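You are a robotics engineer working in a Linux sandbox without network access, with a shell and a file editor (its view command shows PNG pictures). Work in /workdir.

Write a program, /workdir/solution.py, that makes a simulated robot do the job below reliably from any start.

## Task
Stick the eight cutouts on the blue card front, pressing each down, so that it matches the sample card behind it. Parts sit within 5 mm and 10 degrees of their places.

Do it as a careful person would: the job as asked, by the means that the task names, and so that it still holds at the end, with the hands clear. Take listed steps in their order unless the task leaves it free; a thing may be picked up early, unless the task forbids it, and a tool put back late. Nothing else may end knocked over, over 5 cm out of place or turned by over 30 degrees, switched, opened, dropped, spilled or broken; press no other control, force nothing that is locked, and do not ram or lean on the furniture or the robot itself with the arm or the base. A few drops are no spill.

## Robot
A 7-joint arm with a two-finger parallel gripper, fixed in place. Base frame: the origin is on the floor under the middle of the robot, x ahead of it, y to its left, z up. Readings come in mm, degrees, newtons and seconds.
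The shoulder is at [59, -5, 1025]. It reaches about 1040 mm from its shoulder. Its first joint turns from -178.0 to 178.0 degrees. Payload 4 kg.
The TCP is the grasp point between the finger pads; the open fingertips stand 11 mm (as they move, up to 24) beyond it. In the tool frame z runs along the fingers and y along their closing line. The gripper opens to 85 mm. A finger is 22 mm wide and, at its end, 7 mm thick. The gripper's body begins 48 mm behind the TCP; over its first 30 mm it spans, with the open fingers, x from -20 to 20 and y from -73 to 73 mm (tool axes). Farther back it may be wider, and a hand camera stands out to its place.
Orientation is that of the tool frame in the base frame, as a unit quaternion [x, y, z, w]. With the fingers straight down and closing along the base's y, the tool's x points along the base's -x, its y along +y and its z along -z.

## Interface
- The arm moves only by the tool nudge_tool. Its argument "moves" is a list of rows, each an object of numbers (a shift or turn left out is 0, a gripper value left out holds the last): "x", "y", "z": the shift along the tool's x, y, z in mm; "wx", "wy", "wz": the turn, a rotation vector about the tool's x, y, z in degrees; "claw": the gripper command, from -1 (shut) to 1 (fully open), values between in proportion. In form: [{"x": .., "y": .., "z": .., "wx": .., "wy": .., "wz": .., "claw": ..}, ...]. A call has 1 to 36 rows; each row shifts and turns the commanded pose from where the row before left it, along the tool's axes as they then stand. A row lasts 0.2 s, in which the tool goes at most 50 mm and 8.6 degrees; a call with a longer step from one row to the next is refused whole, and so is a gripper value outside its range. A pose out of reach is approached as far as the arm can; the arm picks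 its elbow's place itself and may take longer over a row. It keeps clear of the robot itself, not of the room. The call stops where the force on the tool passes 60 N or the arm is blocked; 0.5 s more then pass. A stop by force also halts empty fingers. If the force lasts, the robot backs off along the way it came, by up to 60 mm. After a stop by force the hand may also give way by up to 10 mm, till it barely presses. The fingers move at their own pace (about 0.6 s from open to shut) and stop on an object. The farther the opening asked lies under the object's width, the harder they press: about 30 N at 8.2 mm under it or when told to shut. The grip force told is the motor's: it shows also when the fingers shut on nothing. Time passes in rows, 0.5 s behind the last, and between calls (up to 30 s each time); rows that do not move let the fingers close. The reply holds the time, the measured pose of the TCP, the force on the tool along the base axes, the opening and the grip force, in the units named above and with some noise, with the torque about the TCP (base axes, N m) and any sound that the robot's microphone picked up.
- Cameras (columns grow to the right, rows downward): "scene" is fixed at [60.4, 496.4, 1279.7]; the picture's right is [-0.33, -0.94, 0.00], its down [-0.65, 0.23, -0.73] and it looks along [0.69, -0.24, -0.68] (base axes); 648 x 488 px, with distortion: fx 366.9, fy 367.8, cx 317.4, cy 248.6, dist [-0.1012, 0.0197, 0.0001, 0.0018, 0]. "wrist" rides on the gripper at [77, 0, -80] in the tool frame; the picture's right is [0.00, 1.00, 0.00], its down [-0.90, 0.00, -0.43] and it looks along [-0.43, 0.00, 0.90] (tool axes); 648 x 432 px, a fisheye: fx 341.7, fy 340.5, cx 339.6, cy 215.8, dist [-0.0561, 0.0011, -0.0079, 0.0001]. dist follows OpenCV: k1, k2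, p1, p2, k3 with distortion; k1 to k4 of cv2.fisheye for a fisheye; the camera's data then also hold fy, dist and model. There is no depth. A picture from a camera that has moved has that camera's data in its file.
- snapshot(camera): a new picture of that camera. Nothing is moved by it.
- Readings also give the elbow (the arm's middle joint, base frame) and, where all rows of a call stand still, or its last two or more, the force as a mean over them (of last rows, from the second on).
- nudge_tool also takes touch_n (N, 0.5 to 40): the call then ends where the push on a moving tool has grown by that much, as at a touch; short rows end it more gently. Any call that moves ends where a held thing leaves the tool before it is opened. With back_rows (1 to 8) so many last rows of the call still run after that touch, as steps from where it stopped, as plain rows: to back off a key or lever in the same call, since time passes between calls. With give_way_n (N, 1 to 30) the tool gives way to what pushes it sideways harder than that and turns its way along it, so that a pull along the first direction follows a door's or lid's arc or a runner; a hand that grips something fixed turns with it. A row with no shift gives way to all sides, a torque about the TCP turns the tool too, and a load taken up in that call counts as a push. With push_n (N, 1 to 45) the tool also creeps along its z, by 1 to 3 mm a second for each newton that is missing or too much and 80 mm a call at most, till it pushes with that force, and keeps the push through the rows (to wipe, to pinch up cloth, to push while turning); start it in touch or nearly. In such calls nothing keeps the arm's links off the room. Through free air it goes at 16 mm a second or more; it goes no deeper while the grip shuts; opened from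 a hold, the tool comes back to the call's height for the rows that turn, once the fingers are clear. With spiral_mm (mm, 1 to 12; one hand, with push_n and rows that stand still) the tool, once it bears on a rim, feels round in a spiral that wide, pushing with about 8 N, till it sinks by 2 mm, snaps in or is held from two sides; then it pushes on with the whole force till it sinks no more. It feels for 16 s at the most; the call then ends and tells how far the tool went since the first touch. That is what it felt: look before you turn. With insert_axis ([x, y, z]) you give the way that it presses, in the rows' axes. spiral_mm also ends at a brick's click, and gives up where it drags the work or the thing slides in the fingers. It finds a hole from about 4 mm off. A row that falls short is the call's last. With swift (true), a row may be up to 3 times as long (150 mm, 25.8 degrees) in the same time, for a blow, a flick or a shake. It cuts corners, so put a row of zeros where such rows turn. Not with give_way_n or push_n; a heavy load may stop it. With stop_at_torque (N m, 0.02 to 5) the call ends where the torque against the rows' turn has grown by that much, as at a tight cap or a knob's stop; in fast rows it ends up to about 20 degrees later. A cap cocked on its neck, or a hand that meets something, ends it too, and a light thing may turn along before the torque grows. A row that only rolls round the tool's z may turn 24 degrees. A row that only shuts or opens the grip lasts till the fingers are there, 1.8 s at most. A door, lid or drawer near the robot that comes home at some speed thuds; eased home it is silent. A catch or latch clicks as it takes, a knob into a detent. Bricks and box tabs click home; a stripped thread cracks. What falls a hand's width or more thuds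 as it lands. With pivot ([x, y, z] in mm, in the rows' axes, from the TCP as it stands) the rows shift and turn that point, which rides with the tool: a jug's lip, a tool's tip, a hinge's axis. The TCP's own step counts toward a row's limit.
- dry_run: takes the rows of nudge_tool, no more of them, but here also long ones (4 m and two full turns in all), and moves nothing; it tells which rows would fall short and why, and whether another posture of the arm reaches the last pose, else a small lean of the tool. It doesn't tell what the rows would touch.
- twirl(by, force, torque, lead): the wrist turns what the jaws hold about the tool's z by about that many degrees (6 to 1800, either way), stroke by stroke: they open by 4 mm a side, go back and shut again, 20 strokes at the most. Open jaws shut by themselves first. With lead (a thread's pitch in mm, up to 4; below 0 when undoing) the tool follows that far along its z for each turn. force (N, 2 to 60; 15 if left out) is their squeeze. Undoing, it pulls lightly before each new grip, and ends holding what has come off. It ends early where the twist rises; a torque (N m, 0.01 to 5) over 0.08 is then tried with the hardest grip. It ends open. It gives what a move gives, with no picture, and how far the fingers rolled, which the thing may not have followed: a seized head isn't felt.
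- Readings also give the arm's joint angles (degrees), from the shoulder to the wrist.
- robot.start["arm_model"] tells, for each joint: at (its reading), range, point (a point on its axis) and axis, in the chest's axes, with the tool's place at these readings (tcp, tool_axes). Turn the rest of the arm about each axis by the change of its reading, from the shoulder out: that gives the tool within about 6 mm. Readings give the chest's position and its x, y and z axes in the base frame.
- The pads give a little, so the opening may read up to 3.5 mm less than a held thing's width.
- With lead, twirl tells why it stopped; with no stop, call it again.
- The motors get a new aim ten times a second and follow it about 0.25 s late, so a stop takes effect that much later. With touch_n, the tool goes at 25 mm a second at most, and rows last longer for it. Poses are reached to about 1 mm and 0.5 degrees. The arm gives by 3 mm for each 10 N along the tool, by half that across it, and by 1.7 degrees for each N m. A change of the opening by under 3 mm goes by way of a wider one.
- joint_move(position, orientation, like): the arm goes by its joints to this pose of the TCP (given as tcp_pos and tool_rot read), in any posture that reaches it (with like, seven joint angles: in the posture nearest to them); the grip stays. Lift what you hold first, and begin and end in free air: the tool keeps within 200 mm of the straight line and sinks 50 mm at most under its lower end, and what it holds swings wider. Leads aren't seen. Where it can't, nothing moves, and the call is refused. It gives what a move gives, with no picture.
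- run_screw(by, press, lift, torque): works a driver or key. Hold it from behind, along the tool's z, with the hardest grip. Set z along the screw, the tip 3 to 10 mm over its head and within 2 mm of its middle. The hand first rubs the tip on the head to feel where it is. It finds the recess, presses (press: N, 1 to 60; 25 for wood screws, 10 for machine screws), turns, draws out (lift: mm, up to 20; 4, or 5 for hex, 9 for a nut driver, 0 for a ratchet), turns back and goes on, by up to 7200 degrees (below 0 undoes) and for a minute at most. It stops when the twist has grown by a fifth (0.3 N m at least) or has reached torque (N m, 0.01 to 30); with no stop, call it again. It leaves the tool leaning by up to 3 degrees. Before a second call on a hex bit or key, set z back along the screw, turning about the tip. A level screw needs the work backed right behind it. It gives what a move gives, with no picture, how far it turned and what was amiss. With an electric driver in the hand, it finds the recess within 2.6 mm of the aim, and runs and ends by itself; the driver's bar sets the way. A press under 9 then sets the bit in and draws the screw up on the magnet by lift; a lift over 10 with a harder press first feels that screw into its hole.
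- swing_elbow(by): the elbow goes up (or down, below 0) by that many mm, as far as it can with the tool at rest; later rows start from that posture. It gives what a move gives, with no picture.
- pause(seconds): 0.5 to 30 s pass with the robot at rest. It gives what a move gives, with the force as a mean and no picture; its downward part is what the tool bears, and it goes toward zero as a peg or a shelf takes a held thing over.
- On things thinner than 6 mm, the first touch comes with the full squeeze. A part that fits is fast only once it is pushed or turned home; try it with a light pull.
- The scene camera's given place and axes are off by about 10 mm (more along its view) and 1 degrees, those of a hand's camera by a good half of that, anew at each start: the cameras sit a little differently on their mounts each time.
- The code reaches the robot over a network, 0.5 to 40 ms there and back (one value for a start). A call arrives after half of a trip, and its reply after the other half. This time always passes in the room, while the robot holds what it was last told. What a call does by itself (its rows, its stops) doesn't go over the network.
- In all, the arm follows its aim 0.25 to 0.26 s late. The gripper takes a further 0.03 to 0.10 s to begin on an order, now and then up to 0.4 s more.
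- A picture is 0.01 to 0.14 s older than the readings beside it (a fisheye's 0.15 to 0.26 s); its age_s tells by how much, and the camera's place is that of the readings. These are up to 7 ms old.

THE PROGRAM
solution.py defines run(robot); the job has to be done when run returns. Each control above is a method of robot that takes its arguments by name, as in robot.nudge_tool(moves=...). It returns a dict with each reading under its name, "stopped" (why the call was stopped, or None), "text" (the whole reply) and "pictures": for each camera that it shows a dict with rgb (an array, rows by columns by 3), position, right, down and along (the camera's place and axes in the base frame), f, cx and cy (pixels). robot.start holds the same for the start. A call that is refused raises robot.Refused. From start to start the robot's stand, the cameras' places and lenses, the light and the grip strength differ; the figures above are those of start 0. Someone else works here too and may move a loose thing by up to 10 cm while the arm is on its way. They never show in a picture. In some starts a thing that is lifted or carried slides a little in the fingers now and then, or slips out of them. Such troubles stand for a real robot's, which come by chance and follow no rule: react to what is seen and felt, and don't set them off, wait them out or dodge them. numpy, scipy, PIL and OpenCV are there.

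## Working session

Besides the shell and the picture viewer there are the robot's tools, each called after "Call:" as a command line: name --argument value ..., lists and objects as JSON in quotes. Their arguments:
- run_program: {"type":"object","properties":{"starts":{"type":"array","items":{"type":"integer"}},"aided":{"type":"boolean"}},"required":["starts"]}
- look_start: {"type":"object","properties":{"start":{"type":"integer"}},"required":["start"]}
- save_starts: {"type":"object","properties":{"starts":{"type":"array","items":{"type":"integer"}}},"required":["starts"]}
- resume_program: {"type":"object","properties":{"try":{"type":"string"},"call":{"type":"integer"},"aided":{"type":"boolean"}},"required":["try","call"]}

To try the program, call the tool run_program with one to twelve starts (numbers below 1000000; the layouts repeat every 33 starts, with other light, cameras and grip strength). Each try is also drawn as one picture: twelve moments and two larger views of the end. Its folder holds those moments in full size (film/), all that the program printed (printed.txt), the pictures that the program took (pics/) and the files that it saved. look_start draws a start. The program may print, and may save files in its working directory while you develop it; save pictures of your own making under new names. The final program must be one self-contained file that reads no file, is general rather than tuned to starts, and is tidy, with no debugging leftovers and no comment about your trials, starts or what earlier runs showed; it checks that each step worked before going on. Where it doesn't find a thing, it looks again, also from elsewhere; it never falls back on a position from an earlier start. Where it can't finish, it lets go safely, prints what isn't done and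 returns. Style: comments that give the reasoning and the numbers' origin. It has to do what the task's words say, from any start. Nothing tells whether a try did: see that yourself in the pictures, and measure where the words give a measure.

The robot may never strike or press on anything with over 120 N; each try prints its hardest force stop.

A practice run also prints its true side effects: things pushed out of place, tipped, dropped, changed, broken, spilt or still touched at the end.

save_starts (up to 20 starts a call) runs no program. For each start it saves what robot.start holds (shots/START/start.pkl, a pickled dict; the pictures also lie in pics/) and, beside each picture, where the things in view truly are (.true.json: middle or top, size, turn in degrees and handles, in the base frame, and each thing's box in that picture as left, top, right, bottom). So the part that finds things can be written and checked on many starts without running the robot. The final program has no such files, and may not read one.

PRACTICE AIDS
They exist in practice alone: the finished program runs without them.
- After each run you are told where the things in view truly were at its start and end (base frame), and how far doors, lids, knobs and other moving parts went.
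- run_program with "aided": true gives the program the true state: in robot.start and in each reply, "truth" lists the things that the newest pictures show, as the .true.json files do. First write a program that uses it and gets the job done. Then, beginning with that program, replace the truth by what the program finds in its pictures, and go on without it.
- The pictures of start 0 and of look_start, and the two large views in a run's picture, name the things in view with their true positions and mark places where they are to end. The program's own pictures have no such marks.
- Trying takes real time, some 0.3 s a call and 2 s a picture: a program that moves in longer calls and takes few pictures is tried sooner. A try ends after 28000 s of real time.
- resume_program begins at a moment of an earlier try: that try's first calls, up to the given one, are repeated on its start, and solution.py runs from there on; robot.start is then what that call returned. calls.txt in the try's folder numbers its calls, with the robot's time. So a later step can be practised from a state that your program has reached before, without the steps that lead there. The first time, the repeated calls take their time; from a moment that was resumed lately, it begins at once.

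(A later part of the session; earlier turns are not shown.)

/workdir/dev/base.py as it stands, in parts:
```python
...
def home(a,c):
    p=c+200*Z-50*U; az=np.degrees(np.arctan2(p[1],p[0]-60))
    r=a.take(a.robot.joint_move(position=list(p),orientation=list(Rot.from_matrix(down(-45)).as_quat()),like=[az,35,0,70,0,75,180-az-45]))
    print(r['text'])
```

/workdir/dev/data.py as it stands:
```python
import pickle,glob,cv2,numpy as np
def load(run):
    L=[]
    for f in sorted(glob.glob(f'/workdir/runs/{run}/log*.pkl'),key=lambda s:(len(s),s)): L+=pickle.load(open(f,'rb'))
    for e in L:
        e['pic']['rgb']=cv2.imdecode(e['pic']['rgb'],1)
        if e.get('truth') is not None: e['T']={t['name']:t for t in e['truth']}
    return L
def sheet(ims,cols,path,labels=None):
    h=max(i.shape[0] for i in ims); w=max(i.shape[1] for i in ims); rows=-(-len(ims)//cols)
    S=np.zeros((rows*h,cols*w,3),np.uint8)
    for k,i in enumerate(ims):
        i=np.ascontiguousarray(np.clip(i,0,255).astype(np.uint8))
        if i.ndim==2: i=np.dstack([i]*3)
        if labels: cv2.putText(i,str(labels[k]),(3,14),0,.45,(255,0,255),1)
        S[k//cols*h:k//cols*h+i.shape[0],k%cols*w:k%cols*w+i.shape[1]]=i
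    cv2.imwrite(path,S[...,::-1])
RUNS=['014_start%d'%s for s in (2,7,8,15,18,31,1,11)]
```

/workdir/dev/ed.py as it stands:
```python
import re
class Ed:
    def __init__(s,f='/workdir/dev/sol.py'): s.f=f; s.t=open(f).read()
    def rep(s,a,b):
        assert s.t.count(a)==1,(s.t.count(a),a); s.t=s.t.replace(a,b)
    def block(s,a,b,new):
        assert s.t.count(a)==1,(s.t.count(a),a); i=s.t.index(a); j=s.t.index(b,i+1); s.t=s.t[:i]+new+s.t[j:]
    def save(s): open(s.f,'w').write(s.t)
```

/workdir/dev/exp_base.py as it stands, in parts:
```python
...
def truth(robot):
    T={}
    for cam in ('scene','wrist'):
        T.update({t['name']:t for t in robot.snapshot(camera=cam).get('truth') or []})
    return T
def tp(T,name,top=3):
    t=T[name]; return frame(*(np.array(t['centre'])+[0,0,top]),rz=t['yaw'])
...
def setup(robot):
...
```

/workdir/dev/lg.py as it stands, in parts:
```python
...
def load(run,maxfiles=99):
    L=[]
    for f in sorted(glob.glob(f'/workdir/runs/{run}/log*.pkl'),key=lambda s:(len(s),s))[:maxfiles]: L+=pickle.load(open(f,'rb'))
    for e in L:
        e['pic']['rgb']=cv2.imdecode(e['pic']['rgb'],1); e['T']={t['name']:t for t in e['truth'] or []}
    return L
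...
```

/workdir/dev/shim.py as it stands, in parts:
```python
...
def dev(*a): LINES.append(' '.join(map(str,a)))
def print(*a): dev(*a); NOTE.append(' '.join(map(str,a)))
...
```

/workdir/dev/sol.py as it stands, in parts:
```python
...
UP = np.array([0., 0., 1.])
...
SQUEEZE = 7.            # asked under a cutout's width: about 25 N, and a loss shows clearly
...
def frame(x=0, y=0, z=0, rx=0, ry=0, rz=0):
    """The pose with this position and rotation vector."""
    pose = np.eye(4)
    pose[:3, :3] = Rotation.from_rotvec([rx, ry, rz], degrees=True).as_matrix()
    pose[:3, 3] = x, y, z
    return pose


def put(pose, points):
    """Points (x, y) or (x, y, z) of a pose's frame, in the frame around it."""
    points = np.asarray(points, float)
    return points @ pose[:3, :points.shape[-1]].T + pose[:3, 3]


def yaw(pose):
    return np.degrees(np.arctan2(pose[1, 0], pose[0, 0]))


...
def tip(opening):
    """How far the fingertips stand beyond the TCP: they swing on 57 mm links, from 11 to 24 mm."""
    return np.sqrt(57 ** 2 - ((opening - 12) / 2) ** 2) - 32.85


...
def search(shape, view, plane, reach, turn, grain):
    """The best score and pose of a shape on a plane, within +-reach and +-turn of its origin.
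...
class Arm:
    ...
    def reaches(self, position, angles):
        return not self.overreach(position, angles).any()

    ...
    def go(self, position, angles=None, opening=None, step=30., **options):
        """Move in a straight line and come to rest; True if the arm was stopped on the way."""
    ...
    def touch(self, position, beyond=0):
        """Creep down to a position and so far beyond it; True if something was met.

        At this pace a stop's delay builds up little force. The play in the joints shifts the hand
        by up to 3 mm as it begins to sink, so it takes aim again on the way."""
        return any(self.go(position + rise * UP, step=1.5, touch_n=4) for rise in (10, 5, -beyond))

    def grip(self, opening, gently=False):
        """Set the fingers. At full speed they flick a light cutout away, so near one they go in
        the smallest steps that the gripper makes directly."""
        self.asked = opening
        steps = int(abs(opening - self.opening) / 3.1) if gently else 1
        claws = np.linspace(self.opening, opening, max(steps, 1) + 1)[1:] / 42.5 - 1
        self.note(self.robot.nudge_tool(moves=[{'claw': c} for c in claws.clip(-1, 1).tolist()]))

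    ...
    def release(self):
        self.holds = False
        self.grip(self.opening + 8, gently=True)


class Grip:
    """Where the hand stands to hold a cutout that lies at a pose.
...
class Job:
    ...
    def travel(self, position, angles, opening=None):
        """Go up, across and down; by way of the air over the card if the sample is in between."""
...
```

Call:
run_program --starts '[70,73,74,75,76,77,78,79]' --aided true

```text
start 70: the program ran to its end; ended at 1009 s after 553 calls; force stops 1, the hardest at 60 N; side effects: none; picture: runs/044_start70/film.png
truly, at the start (base frame, mm): sand bank cutout middle [431.0, 339.0, 759.0], turned -45.0 degrees; wave cutout middle [735.0, 35.0, 759.0], turned -45.0 degrees; turtle body cutout middle [774.0, 110.0, 759.0], turned -45.0 degrees; seaweed cutout middle [838.0, 46.0, 759.0], turned -45.0 degrees; fish cutout middle [516.0, 361.0, 759.0], turned -45.0 degrees; turtle shell cutout middle [453.0, 424.0, 759.0], turned -45.0 degrees; greeting cutout middle [534.0, 442.0, 759.0], turned -45.0 degrees; seashell cutout middle [845.0, 145.0, 759.0], turned -45.0 degrees
truly, at the end (base frame, mm): sand bank cutout middle [584.0, 187.0, 754.0], turned -45.0 degrees; wave cutout middle [649.0, 252.0, 754.0], turned -45.0 degrees; turtle body cutout middle [615.0, 224.0, 754.0], turned -33.0 degrees; seaweed cutout middle [568.0, 269.0, 754.0], turned -45.0 degrees; fish cutout middle [661.0, 180.0, 754.0], turned -45.0 degrees; turtle shell cutout middle [612.0, 227.0, 760.0], turned -33.0 degrees; greeting cutout middle [559.0, 210.0, 760.0], turned -45.0 degrees; seashell cutout middle [621.0, 151.0, 760.0], turned -45.0 degrees; blue card front middle [617.0, 220.0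, 750.0], turned -45.0 degrees; card project board middle [651.0, 255.0, 748.0], turned -45.0 degrees; sample card middle [725.0, 329.0, 807.0], turned -45.0 degrees
   STOP 38 stopped in row 6: the force on the tool passed its limit at 60 N (the ; Trying the seaweed again: the fingers did not close on it.; All eight cutouts are pressed down in their places.
cpu 111 pictures 101 fmax 15

start 73: the program ran to its end; ended at 910 s after 510 calls; force stops 0; side effects: none; picture: runs/044_start73/film.png
truly, at the start (base frame, mm): sand bank cutout middle [361.0, 410.0, 759.0], turned -45.0 degrees; wave cutout middle [665.0, 106.0, 759.0], turned -45.0 degrees; turtle body cutout middle [703.0, 181.0, 759.0], turned -45.0 degrees; seaweed cutout middle [767.0, 116.0, 759.0], turned -45.0 degrees; fish cutout middle [445.0, 432.0, 759.0], turned -45.0 degrees; turtle shell cutout middle [382.0, 495.0, 759.0], turned -45.0 degrees; greeting cutout middle [463.0, 513.0, 759.0], turned -45.0 degrees; seashell cutout middle [774.0, 215.0, 759.0], turned -45.0 degrees; blue card front middle [544.0, 290.0, 750.0], turned -45.0 degrees; card project board middle [580.0, 325.0, 748.0], turned -45.0 degrees; sample card middle [654.0, 399.0, 807.0], turned -45.0 degrees
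truly, at the end (base frame, mm): sand bank cutout middle [514.0, 259.0, 754.0], turned -45.0 degrees; wave cutout middle [579.0, 323.0, 754.0], turned -45.0 degrees; turtle body cutout middle [545.0, 296.0, 754.0], turned -33.0 degrees; seaweed cutout middle [496.0, 338.0, 754.0], turned -45.0 degrees; fish cutout middle [590.0, 250.0, 754.0], turned -45.0 degrees; turtle shell cutout middle [542.0, 297.0, 760.0], turned -32.0 degrees; greeting cutout middle [489.0, 282.0, 760.0], turned -44.0 degrees; seashell cutout middle [550.0, 221.0, 760.0], turned -45.0 degrees; blue card front middle [546.0, 290.0, 750.0], turned -45.0 degrees; card project board middle [580.0, 326.0, 748.0], turned -45.0 degrees; sample card middle [654.0, 399.0, 807.0], turned -45.0 degrees
All eight cutouts are pressed down in their places.
cpu 94 pictures 90 fmax 14

start 74: the program ran to its end; ended at 1002 s after 554 calls; force stops 0; side effects: none; picture: runs/044_start74/film.png
truly, at the start (base frame, mm): sand bank cutout middle [361.0, 339.0, 759.0], turned -45.0 degrees; wave cutout middle [665.0, 35.0, 759.0], turned -45.0 degrees; turtle body cutout middle [703.0, 110.0, 759.0], turned -45.0 degrees; seaweed cutout middle [767.0, 46.0, 759.0], turned -45.0 degrees; fish cutout middle [445.0, 361.0, 759.0], turned -45.0 degrees; turtle shell cutout middle [382.0, 424.0, 759.0], turned -45.0 degrees; greeting cutout middle [463.0, 442.0, 759.0], turned -45.0 degrees; seashell cutout middle [774.0, 145.0, 759.0], turned -45.0 degrees; blue card front middle [544.0, 219.0, 750.0], turned -45.0 degrees; card project board middle [580.0, 255.0, 748.0], turned -45.0 degrees; sample card middle [654.0, 328.0, 807.0], turned -45.0 degrees
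truly, at the end (base frame, mm): sand bank cutout middle [514.0, 188.0, 754.0], turned -46.0 degrees; wave cutout middle [577.0, 252.0, 754.0], turned -45.0 degrees; turtle body cutout middle [545.0, 222.0, 754.0], turned -33.0 degrees; seaweed cutout middle [499.0, 269.0, 754.0], turned -45.0 degrees; fish cutout middle [590.0, 179.0, 754.0], turned -45.0 degrees; turtle shell cutout middle [539.0, 227.0, 760.0], turned -33.0 degrees; greeting cutout middle [489.0, 211.0, 760.0], turned -45.0 degrees; seashell cutout middle [550.0, 151.0, 760.0], turned -46.0 degrees; blue card front middle [546.0, 220.0, 750.0], turned -45.0 degrees; card project board middle [580.0, 255.0, 748.0], turned -45.0 degrees; sample card middle [654.0, 329.0, 807.0], turned -45.0 degrees
All eight cutouts are pressed down in their places.
cpu 110 pictures 99 fmax 14

start 75: the program ran to its end; ended at 945 s after 515 calls; force stops 0; side effects: none; picture: runs/044_start75/film.png
truly, at the start (base frame, mm): sand bank cutout middle [361.0, 481.0, 759.0], turned -45.0 degrees; wave cutout middle [665.0, 177.0, 759.0], turned -45.0 degrees; turtle body cutout middle [703.0, 251.0, 759.0], turned -45.0 degrees; seaweed cutout middle [767.0, 187.0, 759.0], turned -45.0 degrees; fish cutout middle [445.0, 502.0, 759.0], turned -45.0 degrees; turtle shell cutout middle [382.0, 566.0, 759.0], turned -45.0 degrees; greeting cutout middle [463.0, 583.0, 759.0], turned -45.0 degrees; seashell cutout middle [774.0, 286.0, 759.0], turned -45.0 degrees; blue card front middle [544.0, 361.0, 750.0], turned -45.0 degrees; card project board middle [580.0, 396.0, 748.0], turned -45.0 degrees
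truly, at the end (base frame, mm): sand bank cutout middle [516.0, 329.0, 754.0], turned -46.0 degrees; wave cutout middle [579.0, 393.0, 754.0], turned -45.0 degrees; turtle body cutout middle [545.0, 367.0, 754.0], turned -33.0 degrees; seaweed cutout middle [497.0, 409.0, 754.0], turned -45.0 degrees; fish cutout middle [591.0, 321.0, 754.0], turned -45.0 degrees; turtle shell cutout middle [540.0, 369.0, 760.0], turned -34.0 degrees; greeting cutout middle [487.0, 353.0, 760.0], turned -45.0 degrees; seashell cutout middle [549.0, 292.0, 760.0], turned -45.0 degrees; blue card front middle [546.0, 361.0, 750.0], turned -45.0 degrees; card project board middle [580.0, 396.0, 748.0], turned -45.0 degrees; sample card middle [654.0, 470.0, 807.0], turned -45.0 degrees
All eight cutouts are pressed down in their places.
cpu 103 pictures 92 fmax 15

start 76: the program ran to its end; ended at 973 s after 529 calls; force stops 0; side effects: none; picture: runs/044_start76/film.png
truly, at the start (base frame, mm): sand bank cutout middle [325.0, 445.0, 759.0], turned -45.0 degrees; wave cutout middle [629.0, 141.0, 759.0], turned -45.0 degrees; turtle body cutout middle [668.0, 216.0, 759.0], turned -45.0 degrees; seaweed cutout middle [731.0, 152.0, 759.0], turned -45.0 degrees; fish cutout middle [410.0, 467.0, 759.0], turned -45.0 degrees; turtle shell cutout middle [346.0, 530.0, 759.0], turned -45.0 degrees; greeting cutout middle [428.0, 548.0, 759.0], turned -45.0 degrees; seashell cutout middle [739.0, 251.0, 759.0], turned -45.0 degrees; blue card front middle [509.0, 325.0, 750.0], turned -45.0 degrees
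truly, at the end (base frame, mm): sand bank cutout middle [480.0, 295.0, 754.0], turned -45.0 degrees; wave cutout middle [543.0, 358.0, 754.0], turned -45.0 degrees; turtle body cutout middle [507.0, 330.0, 754.0], turned -33.0 degrees; seaweed cutout middle [464.0, 375.0, 754.0], turned -45.0 degrees; fish cutout middle [556.0, 286.0, 754.0], turned -45.0 degrees; turtle shell cutout middle [505.0, 333.0, 760.0], turned -33.0 degrees; greeting cutout middle [452.0, 316.0, 760.0], turned -45.0 degrees; seashell cutout middle [513.0, 258.0, 760.0], turned -45.0 degrees; blue card front middle [510.0, 326.0, 750.0], turned -45.0 degrees; card project board middle [545.0, 361.0, 748.0], turned -45.0 degrees; sample card middle [619.0, 435.0, 807.0], turned -45.0 degrees
All eight cutouts are pressed down in their places.
cpu 101 pictures 92 fmax 14

start 77: the program ran to its end; ended at 986 s after 541 calls; force stops 0; side effects: none; picture: runs/044_start77/film.png
truly, at the start (base frame, mm): sand bank cutout middle [290.0, 481.0, 759.0], turned -45.0 degrees; wave cutout middle [594.0, 177.0, 759.0], turned -45.0 degrees; turtle body cutout middle [632.0, 251.0, 759.0], turned -45.0 degrees; seaweed cutout middle [696.0, 187.0, 759.0], turned -45.0 degrees; fish cutout middle [374.0, 502.0, 759.0], turned -45.0 degrees; turtle shell cutout middle [311.0, 566.0, 759.0], turned -45.0 degrees; greeting cutout middle [392.0, 583.0, 759.0], turned -45.0 degrees; seashell cutout middle [703.0, 286.0, 759.0], turned -45.0 degrees; blue card front middle [474.0, 361.0, 750.0], turned -45.0 degrees; card project board middle [509.0, 396.0, 748.0], turned -45.0 degrees; sample card middle [583.0, 470.0, 807.0], turned -45.0 degrees
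truly, at the end (base frame, mm): sand bank cutout middle [442.0, 330.0, 754.0], turned -45.0 degrees; wave cutout middle [507.0, 393.0, 754.0], turned -45.0 degrees; turtle body cutout middle [474.0, 368.0, 754.0], turned -33.0 degrees; seaweed cutout middle [427.0, 411.0, 754.0], turned -45.0 degrees; fish cutout middle [519.0, 322.0, 754.0], turned -45.0 degrees; turtle shell cutout middle [467.0, 370.0, 760.0], turned -33.0 degrees; greeting cutout middle [418.0, 354.0, 760.0], turned -45.0 degrees; seashell cutout middle [478.0, 295.0, 760.0], turned -46.0 degrees; blue card front middle [474.0, 362.0, 750.0], turned -45.0 degrees; card project board middle [509.0, 396.0, 748.0], turned -45.0 degrees; sample card middle [583.0, 470.0, 807.0], turned -45.0 degrees
   STOP 426 stopped in row 10: the held thing left the tool; the commanded pose is; All eight cutouts are pressed down in their places.
cpu 93 pictures 96 fmax 15

start 78: the program ran to its end; ended at 892 s after 504 calls; force stops 0; side effects: none; picture: runs/044_start78/film.png
truly, at the start (base frame, mm): sand bank cutout middle [290.0, 410.0, 759.0], turned -45.0 degrees; wave cutout middle [594.0, 106.0, 759.0], turned -45.0 degrees; turtle body cutout middle [632.0, 181.0, 759.0], turned -45.0 degrees; seaweed cutout middle [696.0, 116.0, 759.0], turned -45.0 degrees; fish cutout middle [374.0, 432.0, 759.0], turned -45.0 degrees; turtle shell cutout middle [311.0, 495.0, 759.0], turned -45.0 degrees; greeting cutout middle [392.0, 513.0, 759.0], turned -45.0 degrees; seashell cutout middle [703.0, 215.0, 759.0], turned -45.0 degrees; blue card front middle [474.0, 290.0, 750.0], turned -45.0 degrees; card project board middle [509.0, 325.0, 748.0], turned -45.0 degrees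; sample card middle [583.0, 399.0, 807.0], turned -45.0 degrees
truly, at the end (base frame, mm): sand bank cutout middle [444.0, 258.0, 754.0], turned -45.0 degrees; wave cutout middle [508.0, 323.0, 754.0], turned -45.0 degrees; turtle body cutout middle [474.0, 295.0, 754.0], turned -33.0 degrees; seaweed cutout middle [426.0, 338.0, 754.0], turned -46.0 degrees; fish cutout middle [518.0, 253.0, 754.0], turned -45.0 degrees; turtle shell cutout middle [470.0, 297.0, 760.0], turned -33.0 degrees; greeting cutout middle [418.0, 282.0, 760.0], turned -45.0 degrees; seashell cutout middle [479.0, 222.0, 760.0], turned -45.0 degrees; blue card front middle [475.0, 291.0, 750.0], turned -45.0 degrees; card project board middle [509.0, 326.0, 748.0], turned -45.0 degrees; sample card middle [583.0, 399.0, 807.0], turned -45.0 degrees
All eight cutouts are pressed down in their places.
cpu 89 pictures 88 fmax 14

start 79: the program ran to its end; ended at 1348 s after 724 calls; force stops 0; side effects: none; picture: runs/044_start79/film.png
truly, at the start (base frame, mm): sand bank cutout middle [431.0, 339.0, 759.0], turned -45.0 degrees; wave cutout middle [735.0, 35.0, 759.0], turned -45.0 degrees; turtle body cutout middle [774.0, 110.0, 759.0], turned -45.0 degrees; seaweed cutout middle [838.0, 46.0, 759.0], turned -45.0 degrees; fish cutout middle [516.0, 361.0, 759.0], turned -45.0 degrees; turtle shell cutout middle [453.0, 424.0, 759.0], turned -45.0 degrees; greeting cutout middle [534.0, 442.0, 759.0], turned -45.0 degrees; seashell cutout middle [845.0, 145.0, 759.0], turned -45.0 degrees; blue card front middle [615.0, 219.0, 750.0], turned -45.0 degrees
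truly, at the end (base frame, mm): sand bank cutout middle [586.0, 188.0, 754.0], turned -45.0 degrees; wave cutout middle [648.0, 254.0, 754.0], turned -45.0 degrees; turtle body cutout middle [615.0, 224.0, 754.0], turned -33.0 degrees; seaweed cutout middle [847.0, 34.0, 757.0], turned 34.0 degrees; fish cutout middle [662.0, 179.0, 754.0], turned -45.0 degrees; turtle shell cutout middle [610.0, 228.0, 760.0], turned -34.0 degrees; greeting cutout middle [559.0, 211.0, 760.0], turned -45.0 degrees; seashell cutout middle [621.0, 151.0, 760.0], turned -45.0 degrees; blue card front middle [617.0, 220.0, 750.0], turned -45.0 degrees; card project board middle [651.0, 255.0, 748.0], turned -45.0 degrees; sample card middle [725.0, 329.0, 807.0], turned -45.0 degrees
   STOP 37 stopped in row 6: the held thing left the tool; the commanded pose is ; Trying the seaweed again: the fingers did not close on it.; Going on with the others: the seaweed was not found. x3; Stopped: not in place: seaweed. Not done: seaweed.
cpu 190 pictures 164 fmax 14
```

```bash
cd /workdir; for s in 70 79; do sed -n 1,24p runs/044_start$s/dev.txt | cut -c1-200; sed -n 30,44p runs/044_start$s/calls.txt | tr '\n' ';'; echo; done; sed -n 5,12p runs/043_start70/dev.txt | cut -c1-200
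```

```text
card [619.6 223.3 751.9] -44.5858312494638
  touch 30 True [ 1.1 -0.7 -0.7] F [0.5, 0.4, 1.2]
felt [619.6 223.3 751.2]
cal [615.  219.2 751.2] -44.87 mount [ 77.2  -5.2 -80.7] tint [ 98.6  97.5 103.9]
sample [  1.  161.6  66. ] aweed[-68.2   0.2   6.   -0.1]  bank[ -0.2 -44.    6.   -0. ] wave[-0.1 46.1  6.   0.3]  body[-3.9  2.9  6.  12.1] fish[59.3  4.   6.   0.1] shell[-8.5  1.9 12.  12.6] eting
survey aweed[ 1.9 -0.2  0.2 -0.4]  bank[ 0.6 -0.5  0.2  0.5] wave[0.5 0.1 0.2 0.4]  body[0.9 0.3 0.2 0.2] fish[ 1.9 -0.4  0.2 -1.9] shell[ 0.3 -0.6  0.2  0.3] eting[ 1.   0.6  0.2 -0.3] shell[0.9 1.1 
80s call 33 log 12 measure seaweed err [ 0.8 -0.9  0.2  0.3] tilt 1 true 0 at [281.   33.7  11.    0.1]
  grip [  0.   -9.5 -93. ] [-137.7   15.     0. ] gap 6 width 14.4
  touch 0 False [-0.2  0.8  0.1] F [0.0, -0.6, -0.4]
   STOP 38 stopped in row 6: the force on the tool passed its limit at 60 N (the 
Trying the seaweed again: the fingers did not close on it.
104s call 46 log 15 measure seaweed err [-0.6 -0.   0.3 -0.1] tilt 1 true 0 at [251.5  38.6   4.1  32.8]
  grip [  0.   0. 180.] [-192.1   12.     0. ] gap 6 width 49.0
  touch 0 False [ 0.3 -0.6  0.3] F [-0.4, 1.1, -0.2]
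  held 48.5
Trying the seaweed again: it slipped out of the fingers.
  not recognised seaweed 15 log 16 guess off [-147.    32.6    2.2  -12.9] tilt 0
  not recognised seaweed 15 log 16 guess off [-147.    32.6    2.2  -12.9] tilt 0
  not recognised seaweed 15 log 22 guess off [-193.   110.2    6.3  -78.7] tilt 0
  not recognised seaweed 120 log 22 guess off [-193.   110.2    6.3  -78.7] tilt 0
161s call 75 log 25 measure seaweed err [ 0.   0.2  0.4 -0.1] tilt 1 true 0 at [138.7  22.5   4.2  18.8]
  grip [0. 0. 0.] [-26.1   0.    0. ] gap 6 width 49.0
  touch 0 False [-0.2 -0.6  0.2] F [-0.2, 1.3, 0.0]
  held 48.9
30 78.6 s nudge_tool;31 78.6 s snapshot;32 80.2 s nudge_tool;33 80.2 s snapshot;34 84.9 s nudge_tool;35 88.0 s nudge_tool;36 89.7 s nudge_tool;37 91.6 s nudge_tool;38 93.3 s nudge_tool;39 94.3 s nudge_tool;40 95.6 s nudge_tool;41 99.9 s nudge_tool;42 99.9 s snapshot;43 101.8 s nudge_tool;44 101.8 s snapshot;
card [619.1 213.  741.4] -45.266804220362715
  touch 30 True [ 0.2 -1.   9.6] F [0.1, 0.5, 0.6]
felt [619.1 213.  751. ]
cal [615.3 219.2 751. ] -45.01 mount [ 82.6  -0.2 -90.4] tint [ 97.6  99.5 102.9]
sample [ -0.2 161.9  65.8] aweed[-68.3   0.1   6.   -0.1]  bank[ -0.1 -44.1   6.   -0. ] wave[-0.4 46.1  6.   0.3]  body[-3.9  2.9  6.  12.1] fish[59.5  4.   6.  -0.1] shell[-8.5  1.8 12.  12.5] eting
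survey aweed[ 1.5 -0.4 -0.   0. ]  bank[ 0.5 -0.  -0.   0.5] wave[-0.1  0.4 -0.   0.1]  body[ 0.6  0.4 -0.  -0.1] fish[ 2.2 -0.1 -0.  -0.2] shell[ 0.5  0.1 -0.  -0.1] eting[ 1.8  1.4 -0.  -0.4] shell[
76s call 32 log 12 measure seaweed err [ 0.4 -0.9 -0.  -0.2] tilt 1 true 0 at [280.3  34.2  11.   -0.2]
  grip [  0.   -9.5 -93. ] [-138.2   15.     0. ] gap 6 width 14.4
  touch 0 False [ 0.1  0.3 -0. ] F [-0.1, 0.8, -0.4]
   STOP 37 stopped in row 6: the held thing left the tool; the commanded pose is 
Trying the seaweed again: the fingers did not close on it.
  not recognised seaweed 15 log 13 guess off [ -0.2  14.7   2.  -79.2] tilt 90
  not recognised seaweed 15 log 13 guess off [ -0.2  14.7   2.  -79.2] tilt 90
  not recognised seaweed 15 log 17 guess off [ -0.8  -5.6   0.9 -90.6] tilt 90
  not recognised seaweed 120 log 17 guess off [ -0.8  -5.6   0.9 -90.6] tilt 90
Going on with the others: the seaweed was not found.
187s call 93 log 39 measure sand bank err [-0.3  0.1 -0.   0.1] tilt 0 true 0 at [-215.4  -45.1   11.     0. ]
  grip [0. 0. 0.] [-44.9   0.    0. ] gap 6 width 27.8
  touch 0 False [-0.7  0.3 -0. ] F [-0.7, 0.7, -0.1]
  held 27.6
Trying the sand bank again: it slipped out of the fingers.
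  not recognised sand bank 15 log 40 guess off [132.5   1.6  -5.    1.2] tilt 0
  not recognised sand bank 15 log 40 guess off [132.5   1.6  -5.    1.2] tilt 0
223s call 111 log 44 measure sand bank err [-0.5 -0.1 -0.   0.4] tilt 1 true 0 at [-215.4  -44.6   11.    -0.6]
30 73.9 s snapshot;31 75.6 s nudge_tool;32 75.6 s snapshot;33 80.3 s nudge_tool;34 83.2 s nudge_tool;35 84.7 s nudge_tool;36 86.4 s nudge_tool;37 88.4 s nudge_tool;38 89.3 s nudge_tool;39 90.7 s nudge_tool;40 95.0 s nudge_tool;41 95.0 s snapshot;42 99.7 s nudge_tool;43 99.7 s snapshot;44 105.9 s nudge_tool;
sample [ -0.1 161.4  65.9] aweed[-68.2   0.2   6.   -0. ]  bank[ -0.2 -44.    6.   -0. ] wave[-0.2 46.1  6.   0.2]  body[-3.8  2.9  6.  12.1] fish[59.3  4.   6.   0.2] shell[-8.4  1.8 12.  12.7] eting
survey aweed[2.1 0.  0.1 0.2]  bank[ 0.8 -0.4  0.1  0.7] wave[0.6 0.1 0.1 0.4]  body[0.9 0.2 0.1 0.3] fish[ 2.1 -0.2  0.1 -0.5] shell[ 0.5 -0.4  0.1  0.7] eting[  1.2   0.9   0.1 180. ] shell[ 0.9  1.
73s call 33 log 12 measure seaweed err [ 0.6 -0.8  0.1 -0.1] tilt 0 true 0 at [280.6  33.2  11.   -0.3]
  grip [  0.   -9.5 -93. ] [-138.1   15.     0. ] gap 6 width 14.5
  touch 0 False [-1.2  0.9 -0.4] F [0.6, 0.1, -0.7]
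  held 12.8
Trying the seaweed again: it slipped out of the fingers.
  not recognised seaweed 15 log 13 guess off [-125.5  -49.9    2.1   15.8] tilt 0
```

```bash
cd /workdir/dev; python - <<'E'
from lg import *
ims=[]
for run in ('044_start70','044_start79'):
    L=load(run,1)
    for i in (11,12,13):
        e=L[i]; im=e['pic']['rgb'][...,::-1].copy(); cv2.putText(im,f"{i} c{e['call']} {e['tag'][-30:]}",(5,20),0,.6,(255,255,255),2); ims.append(im); print(run,i,e['call'],e['p'],e['T'].get('seaweed cutout'))
cv2.imwrite('/workdir/dev/o.png',np.vstack([np.hstack(ims[:3]),np.hstack(ims[3:])]))
E
```

```text
044_start70 11 31 [849.4  11.4 851.1] {'name': 'seaweed cutout', 'centre': [838.0, 46.0, 759.0], 'size': [16.0, 49.0, 6.0], 'yaw': -45.0, 'tilt': 0, 'foot_top_z': [756.0, 762.0]}
044_start70 12 33 [792.5  73.1 848. ] {'name': 'seaweed cutout', 'centre': [838.0, 46.0, 759.0], 'size': [16.0, 49.0, 6.0], 'yaw': -45.0, 'tilt': 0, 'foot_top_z': [756.0, 762.0]}
044_start70 13 42 [851.   11.9 854.1] {'name': 'seaweed cutout', 'centre': [821.0, 69.0, 752.0], 'size': [16.0, 49.0, 6.0], 'yaw': -12.0, 'tilt': 0, 'foot_top_z': [749.0, 755.0]}
044_start79 11 30 [853.4   3.9 844.3] {'name': 'seaweed cutout', 'centre': [838.0, 46.0, 759.0], 'size': [16.0, 49.0, 6.0], 'yaw': -45.0, 'tilt': 0, 'foot_top_z': [756.0, 762.0]}
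044_start79 12 32 [794.3  64.  842.6] {'name': 'seaweed cutout', 'centre': [838.0, 46.0, 759.0], 'size': [16.0, 49.0, 6.0], 'yaw': -45.0, 'tilt': 0, 'foot_top_z': [756.0, 762.0]}
044_start79 13 41 [853.3   4.6 844.4] {'name': 'seaweed cutout', 'centre': [846.0, 33.0, 757.0], 'size': [16.0, 49.0, 6.0], 'yaw': 34.0, 'tilt': 90, 'foot_top_z': [747.0, 767.0]}
```

View /workdir/dev/o.png

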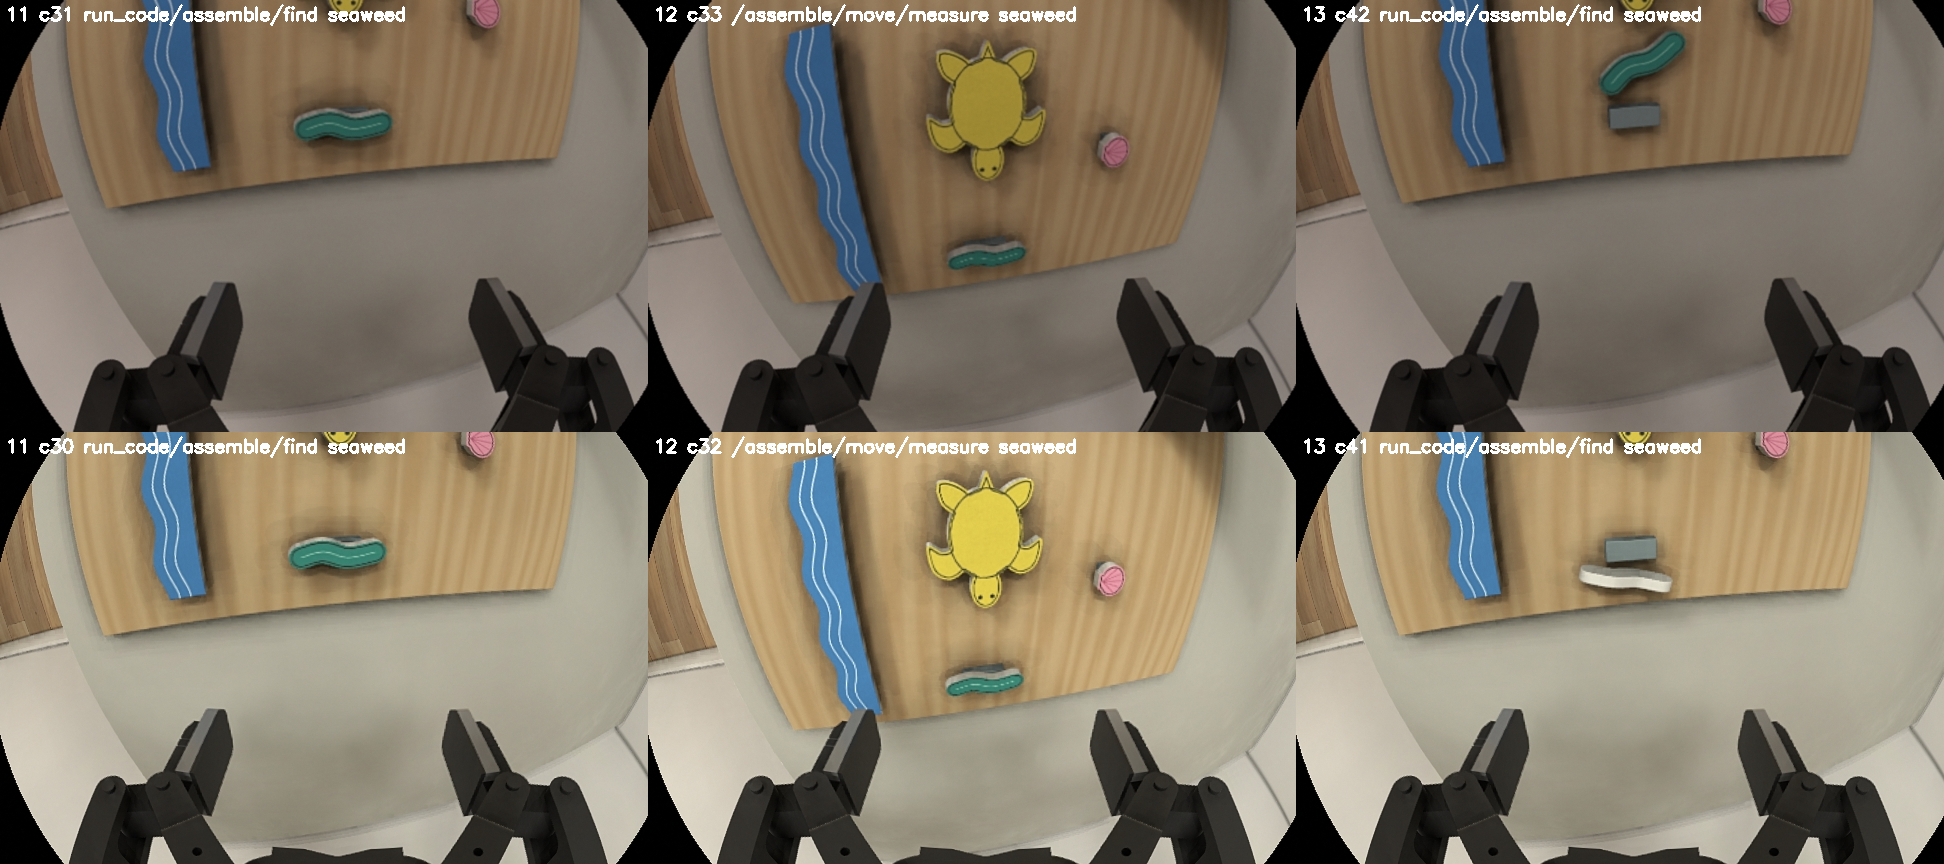

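```bash
cd /workdir; cat > dev/picks.py <<'E'
import re,glob,sys,numpy as np
from collections import defaultdict
D=defaultdict(list)
for f in sorted(glob.glob('/workdir/runs/0[2-9]*/dev.txt')):
    if f.split('/')[-2][:3]<(sys.argv[1] if len(sys.argv)>1 else '020'): continue
    t=open(f).read().split('\n')
    for i,l in enumerate(t):
        m=re.search(r'measure (.*) err .* true (\S+) at \[(.*)\]',l)
        if not m: continue
        g=re.match(r'  grip \[(.*)\] \[(.*)\] gap (\S+) width (\S+)',t[i+1])
        if not g: continue
        way=[float(x) for x in g[1].split()]; pitch=float(g[2].split()[1]); at=[float(x) for x in m[3].split()]
        res='?'; hand=''
        for k in t[i+2:i+7]:
            if 'measure' in k: break
            if k.startswith('  held'): res='%+.1f'%(float(k.split()[1])-float(g[4]))
            if 'did not close' in k: res='POP'
            if 'finger met' in k: res='met'
            h=re.match(r'  hand: seen .* true \[(.*)\] (\d+)',k)
            if h: v=[float(x) for x in h[1].split()]; hand='(%.0f,%.0f,t%s)'%(np.hypot(*v[:2]),v[3],h[2])
        if res!='met' and m[2] in('0','1'): D[m[1],int(round(way[2]%180/45))%4*45,int(abs(pitch)//6*6)].append((res,hand,f.split('/')[-2]))
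for k in sorted(D):
    r=D[k]; w=[float(x[0]) for x in r if x[0] not in('POP','?')]
    odd=[x for x in r if x[0] in('POP','?') or abs(float(x[0]))>1.3]
    print(k,len(r),'dw mean %.1f sd %.1f'%(np.mean(w),np.std(w)) if w else '',odd[:8])
print([x for k in D if k[0]=='seaweed' and k[2]>=6 for x in [k[1:]]+D[k]])
E
python dev/picks.py
```

```text
('fish', 0, 0) 71 dw mean -0.5 sd 0.2 []
('fish', 90, 0) 2 dw mean -0.1 sd 0.1 []
('greeting', 0, 0) 76 dw mean -0.1 sd 0.2 [('?', '', '040_start67')]
('greeting', 90, 0) 5 dw mean 0.3 sd 0.2 []
('sand bank', 0, 0) 73 dw mean -0.2 sd 0.2 []
('seashell', 0, 0) 6 dw mean -0.6 sd 0.1 []
('seashell', 0, 18) 2 dw mean -0.6 sd 0.0 []
('seashell', 90, 0) 37 dw mean -0.3 sd 0.2 []
('seashell', 90, 6) 14 dw mean -0.3 sd 0.2 []
('seashell', 90, 12) 12 dw mean -0.3 sd 0.1 []
('seashell', 90, 18) 13 dw mean -0.3 sd 0.2 []
('seaweed', 0, 0) 7 dw mean -0.2 sd 0.1 [('POP', '', '040_start66')]
('seaweed', 0, 12) 1 dw mean -0.5 sd 0.0 []
('seaweed', 90, 0) 52 dw mean 0.3 sd 0.3 [('POP', '', '020_start49')]
('seaweed', 90, 6) 13 dw mean -0.1 sd 1.0 [('-2.1', '(5,-17,t12)', '020_start47'), ('-1.7', '(2,-17,t11)', '023_start55'), ('-2.0', '(3,-13,t10)', '037_start55')]
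('seaweed', 90, 12) 6 dw mean -1.4 sd 0.8 [('-2.1', '(1,-12,t11)', '023_start54'), ('-1.7', '(2,-11,t13)', '037_start54'), ('-1.7', '', '043_start70'), ('POP', '', '044_start70'), ('POP', '', '044_start79')]
('turtle body', 0, 0) 1 dw mean -0.1 sd 0.0 []
('turtle body', 90, 0) 92 dw mean -0.3 sd 0.2 [('POP', '', '039_start57'), ('POP', '', '039_start57')]
('turtle shell', 0, 0) 74 dw mean -0.5 sd 0.2 []
('wave', 0, 0) 104 dw mean 0.3 sd 0.3 []
[(90, 12), ('+0.0', '(0,1,t1)', '020_start46'), ('-2.1', '(1,-12,t11)', '023_start54'), ('-1.7', '(2,-11,t13)', '037_start54'), ('-1.7', '', '043_start70'), ('POP', '', '044_start70'), ('POP', '', '044_start79'), (90, 6), ('-2.1', '(5,-17,t12)', '020_start47'), ('+0.5', '(1,2,t0)', '020_start48'), ('-1.7', '(2,-17,t11)', '023_start55'), ('+0.5', '', '023_start56'), ('+0.2', '(0,1,t0)', '023_start59'), ('-2.0', '(3,-13,t10)', '037_start55'), ('+0.5', '(1,2,t1)', '037_start60'), ('+0.3', '(1,2,t1)', '039_start55'), ('+0.3', '', '040_start63'), ('+0.6', '(2,1,t0)', '043_start70'), ('+0.2', '', '043_start71'), ('+0.5', '', '043_start72'), ('+0.6', '(1,2,t1)', '043_start72'), (0, 12), ('-0.5', '', '044_start70')]
```

```bash
cd /workdir; grep -B4 -A3 "did not close" runs/020_start49/dev.txt | cut -c1-170; python - <<'E'
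import re,glob,numpy as np
for f in sorted(glob.glob('/workdir/runs/0[2-9]*/dev.txt')):
    name=''
    for l in open(f):
        m=re.search(r'measure (.*) err \[(.*?)\]',l)
        if m: name=m[1]; err=[float(x) for x in m[2].split()]
        h=re.match(r'  hand: seen .* true \[(.*)\] (\d+)',l)
        if h:
            v=[float(x) for x in h[1].split()]
            if (np.hypot(*v[:2])>4 or abs((v[3]+90)%180-90)>6) and abs(err[0])<10: print(f.split('/')[-2],name,v,h[2])
E
cat > dev/exp4.py <<'E'
def trial(job,way,pitch,rng,home):
    arm=job.arm; robot=job.robot; p=job.P['seaweed']; n='seaweed cutout'
    def tr():
        T={t['name']:t for t in robot.snapshot(camera='wrist')['truth']}
        return T if n in T else truth(robot)
    T=tr(); t=tp(T,n)
    if T[n]['tilt']>3: print('tilted, stop'); return False
    err=frame(*rng.normal(0,.9,2),rng.normal(0,.5),rz=rng.normal(0,1.5))
    g=Grip(arm,p,t@err,way,pitch)
    job.travel(g.position+22*UP,g.angles,g.width+12); s=arm.touch(g.position)
    if s: arm.go(arm.position+(.5+tip(g.width)-tip(g.width+12))*UP)
    arm.grip(g.width-SQUEEZE,gently=True); w=arm.opening; hold=inv(arm.tool)@t
    arm.go(arm.position+10*UP,step=3); T=tr(); d=inv(arm.tool@hold)@tp(T,n)
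    print(way,pitch,'err',err[:3,3],'touch',s,'dw %.1f'%(w-g.width),'in hand',d[:3,3],round(yaw(d)),'tilt',T[n]['tilt'],'z',t[2,3])
    if abs(w-g.width)<4:
        now=tp(T,n); heading=arm.angles[0]+yaw(home)-yaw(now)
        pos=home[:3,3]-put(frame(rz=heading-arm.angles[0]),now[:3,3]-arm.position)
        arm.go(np.r_[pos[:2],arm.position[2]],[heading,pitch,0]); arm.touch(pos,beyond=2)
    arm.release(); arm.go(arm.position+20*UP); return True
def run(robot):
    job,T=setup(robot); rng=np.random.default_rng(0); home=job.P['seaweed'].pose.copy(); arm=job.arm
    for way in [(0,0,0)]*8+[(0,0,180)]*4:
        pitch=next(q for q in sorted(range(-30,31,3),key=abs) if (g:=Grip(arm,job.P['seaweed'],home,way,q)) and arm.reaches(g.position+40*UP,g.angles))
        if not trial(job,way,pitch,rng,home): break
E
cd dev; cat sol.py exp_base.py exp4.py > ../solution.py
```

```text
  push 11.4 [-3.7, -2.6, 11.4] 780.6
  fits turtle body True seen [ 0.6 -0.2  0.  -0.1] true [ 0.6  0.2 -0.1  0. ] card [544.8 290.5] -45.1
283s call 147 log 33 measure seaweed err [-0.3  0.3  0.  -0. ] tilt 0 true 0 at [280.1  34.4  11.    0.1]
  grip [  0.   -9.5 -93. ] [-138.    0.    0.] gap 6 width 14.4
Trying the seaweed again: the fingers did not close on it.
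301s call 156 log 35 measure seaweed err [-2.  -0.2 -2.7 -2.7] tilt 60 true 61 at [269.2  40.    6.2   6.3]
  grip [-8.  0.  0.] [-38.7   0.    0. ] gap 6 width 49.3
  held 48.5
020_start47 seaweed [4.7, 0.5, -1.2, -16.7] 12
020_start49 seaweed [4.4, -1.0, -0.2, -13.9] 63
023_start54 seaweed [0.7, 0.4, -1.7, -11.9] 11
023_start55 seaweed [1.9, 0.1, -1.2, -16.7] 11
023_start58 turtle body [-0.4, 4.0, -0.2, -5.1] 1
023_start58 seaweed [3.6, 7.7, 0.2, -8.9] 1
037_start54 seaweed [1.6, -0.6, -2.0, -10.7] 13
037_start54 turtle shell [-0.5, 0.3, 1.0, -6.1] 0
037_start55 seaweed [1.5, 2.4, 1.0, -12.9] 10
040_start65 seaweed [-4.3, -17.5, -0.2, -14.8] 1
044_start73 greeting [-54.0, 1.8, 0.1, 175.3] 0
```

Call:
resume_program --try "runs/044_start79" --call 30 --aided true

```text
start 79: the program ran to its end; ended at 319 s after 179 calls; force stops 0; side effects: none; picture: runs/045_start79/film.png
truly, at the start (base frame, mm): sand bank cutout middle [431.0, 339.0, 759.0], turned -45.0 degrees; wave cutout middle [735.0, 35.0, 759.0], turned -45.0 degrees; turtle body cutout middle [774.0, 110.0, 759.0], turned -45.0 degrees; seaweed cutout middle [838.0, 46.0, 759.0], turned -45.0 degrees; fish cutout middle [516.0, 361.0, 759.0], turned -45.0 degrees; turtle shell cutout middle [453.0, 424.0, 759.0], turned -45.0 degrees; greeting cutout middle [534.0, 442.0, 759.0], turned -45.0 degrees; seashell cutout middle [845.0, 145.0, 759.0], turned -45.0 degrees; blue card front middle [615.0, 219.0, 750.0], turned -45.0 degrees
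truly, at the end (base frame, mm): sand bank cutout middle [431.0, 339.0, 759.0], turned -45.0 degrees; wave cutout middle [735.0, 35.0, 759.0], turned -45.0 degrees; turtle body cutout middle [774.0, 110.0, 759.0], turned -45.0 degrees; seaweed cutout middle [839.0, 47.0, 759.0], turned -45.0 degrees; fish cutout middle [516.0, 361.0, 759.0], turned -45.0 degrees; turtle shell cutout middle [453.0, 424.0, 759.0], turned -45.0 degrees; greeting cutout middle [534.0, 442.0, 759.0], turned -45.0 degrees; card project board middle [651.0, 255.0, 748.0], turned -45.0 degrees; blue card front middle [615.0, 219.0, 750.0], turned -45.0 degrees; sample card middle [724.0, 328.0, 807.0], turned -45.0 degrees
(0, 0, 0) -21 err [ 0.1 -0.1  0.3] touch False dw -0.2 in hand [-0.2  0.1  0.4] 0 tilt 0 z 762.0
(0, 0, 0) -21 err [-0.5  0.3  0.7] touch False dw -0.3 in hand [0.6 0.7 0.8] 0 tilt 0 z 762.0
(0, 0, 0) -21 err [-0.6 -1.1 -0.3] touch False dw -0.3 in hand [ 0.  -2.   0.9] 0 tilt 1 z 762.0
(0, 0, 0) -21 err [-2.1 -0.2 -0.6] touch False dw -0.4 in hand [ 0.5 -0.9  0.8] 0 tilt 0 z 762.0
(0, 0, 0) -21 err [-0.5 -0.3  0.2] touch False dw 0.0 in hand [ 0.6 -0.2 -0.3] 0 tilt 0 z 762.0
(0, 0, 0) -21 err [-0.1  1.2 -0.3] touch False dw -0.4 in hand [-0.5  0.4  0.4] 0 tilt 0 z 762.0
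(0, 0, 0) -21 err [ 0.8  0.1 -0.4] touch False dw -0.1 in hand [-0.7 -0.7 -0.1] 0 tilt 1 z 762.0
(0, 0, 0) -21 err [-0.4  0.2 -0.5] touch False dw 0.0 in hand [ 0.6  1.6 -0.1] 0 tilt 0 z 762.0
(0, 0, 180) 21 err [-0.1  0.5  0.1] touch False dw -0.4 in hand [-0.1  1.3 -0.2] 0 tilt 0 z 762.0
(0, 0, 180) 21 err [-0.6 -0.1  0.4] touch False dw -0.2 in hand [1.  0.3 0.5] 0 tilt 0 z 762.0
(0, 0, 180) 21 err [-1.1  1.4  0.7] touch False dw -0.3 in hand [ 0.6  1.3 -0.1] 0 tilt 0 z 762.0
(0, 0, 180) 21 err [ 0.2 -0.3  0.7] touch False dw -0.2 in hand [-0.4  0.1  0.8] -1 tilt 1 z 762.0
```

```bash
cd /workdir; grep -A22 -m1 "measure greeting" runs/044_start73/dev.txt | cut -c1-170; cd dev; cat > p7.py <<'E'
from ed import Ed
e=Ed()
e.rep('''    The seaweed has the fewest grips, so it goes first, while nothing can hem it in should it fall.
    The turtle goes before the fish, which would be in a finger's way."""
''','''    The seaweed goes before the strips and the turtle before the fish: these would be in a
    finger's way."""
''')
e.rep('''        # Held by one bend it lies on the pads at three points; held in the middle it twists.
''','''        # End to end is surest. Held by one bend it lies on the pads at three points, which only
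        # holds with the hand upright; held across its middle it twists.
''')
e.rep("[(0, -9.5, -3), (0, 9.5, -3), (0, 0, 90)], inked","[(0, 0, 90), (0, -9.5, -3), (0, 9.5, -3)], inked")
e.save()
E
python p7.py
```

```text
605s call 352 log 67 measure greeting err [  0.1   0.1  -0.1 180. ] tilt 0 true 0 at [-215.4   99.2   11.  -179.9]
  grip [0. 0. 0.] [-225.    0.    0.] gap 6 width 18.0
  touch 0 False [-0.  -0.1 -1. ] F [0.5, 0.7, 0.7]
  held 18.3
Trying the greeting again: it slipped out of the fingers.
  not recognised greeting 15 log 68 guess off [ 111.1  -91.7    7.9 -180. ] tilt 0
  not recognised greeting 15 log 68 guess off [ 111.1  -91.7    7.9 -180. ] tilt 0
  not recognised greeting 15 log 71 guess off [   5.6 -124.9    3.   179.9] tilt 0
  not recognised greeting 120 log 71 guess off [   5.6 -124.9    3.   179.9] tilt 0
659s call 376 log 75 measure greeting err [  0.2   0.7  -0.  179.7] tilt 0 true 0 at [-190.8   83.6    4.1  179.7]
  grip [-16.   0.   0.] [-225.3    0.     0. ] gap 6 width 18.0
  touch 0 False [0.4 0.2 0.1] F [0.4, -0.3, 0.0]
  held 18.4
  hand: seen [-53.2   1.8   0.1  -4.8] true [-54.    1.8   0.1 175.3] 0 cardz [749.0, 751.0]
  touch 8 True [-0.4  0.3 -0.2] F [-1.0, -0.2, 0.3]
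  fits greeting True seen [0.6 0.  0.  0.8] true [   0.1    0.5    0.1 -179. ] card [545.  290.3] -45.1
  touch 8 True [0.3 0.  0.1] F [-0.6, -1.0, 1.0]
  push 11.9 [-2.4, -2.8, 11.9] 786.5
  fits greeting True seen [0.6 0.1 0.  0.8] true [   0.3    0.6    0.1 -179. ] card [545.3 290.2] -45.1
716s call 407 log 80 measure seashell err [-0.3  0.6 -0.1 -1.1] tilt 2 true 0 at [213.7 110.2  11.   -1. ]
  grip [  0.   0. -90.] [-136.1    9.     0. ] gap 6 width 20.3
  touch 0 False [ 0.3 -0.3  0.1] F [-0.3, -0.2, 0.6]
  held 20.0
```

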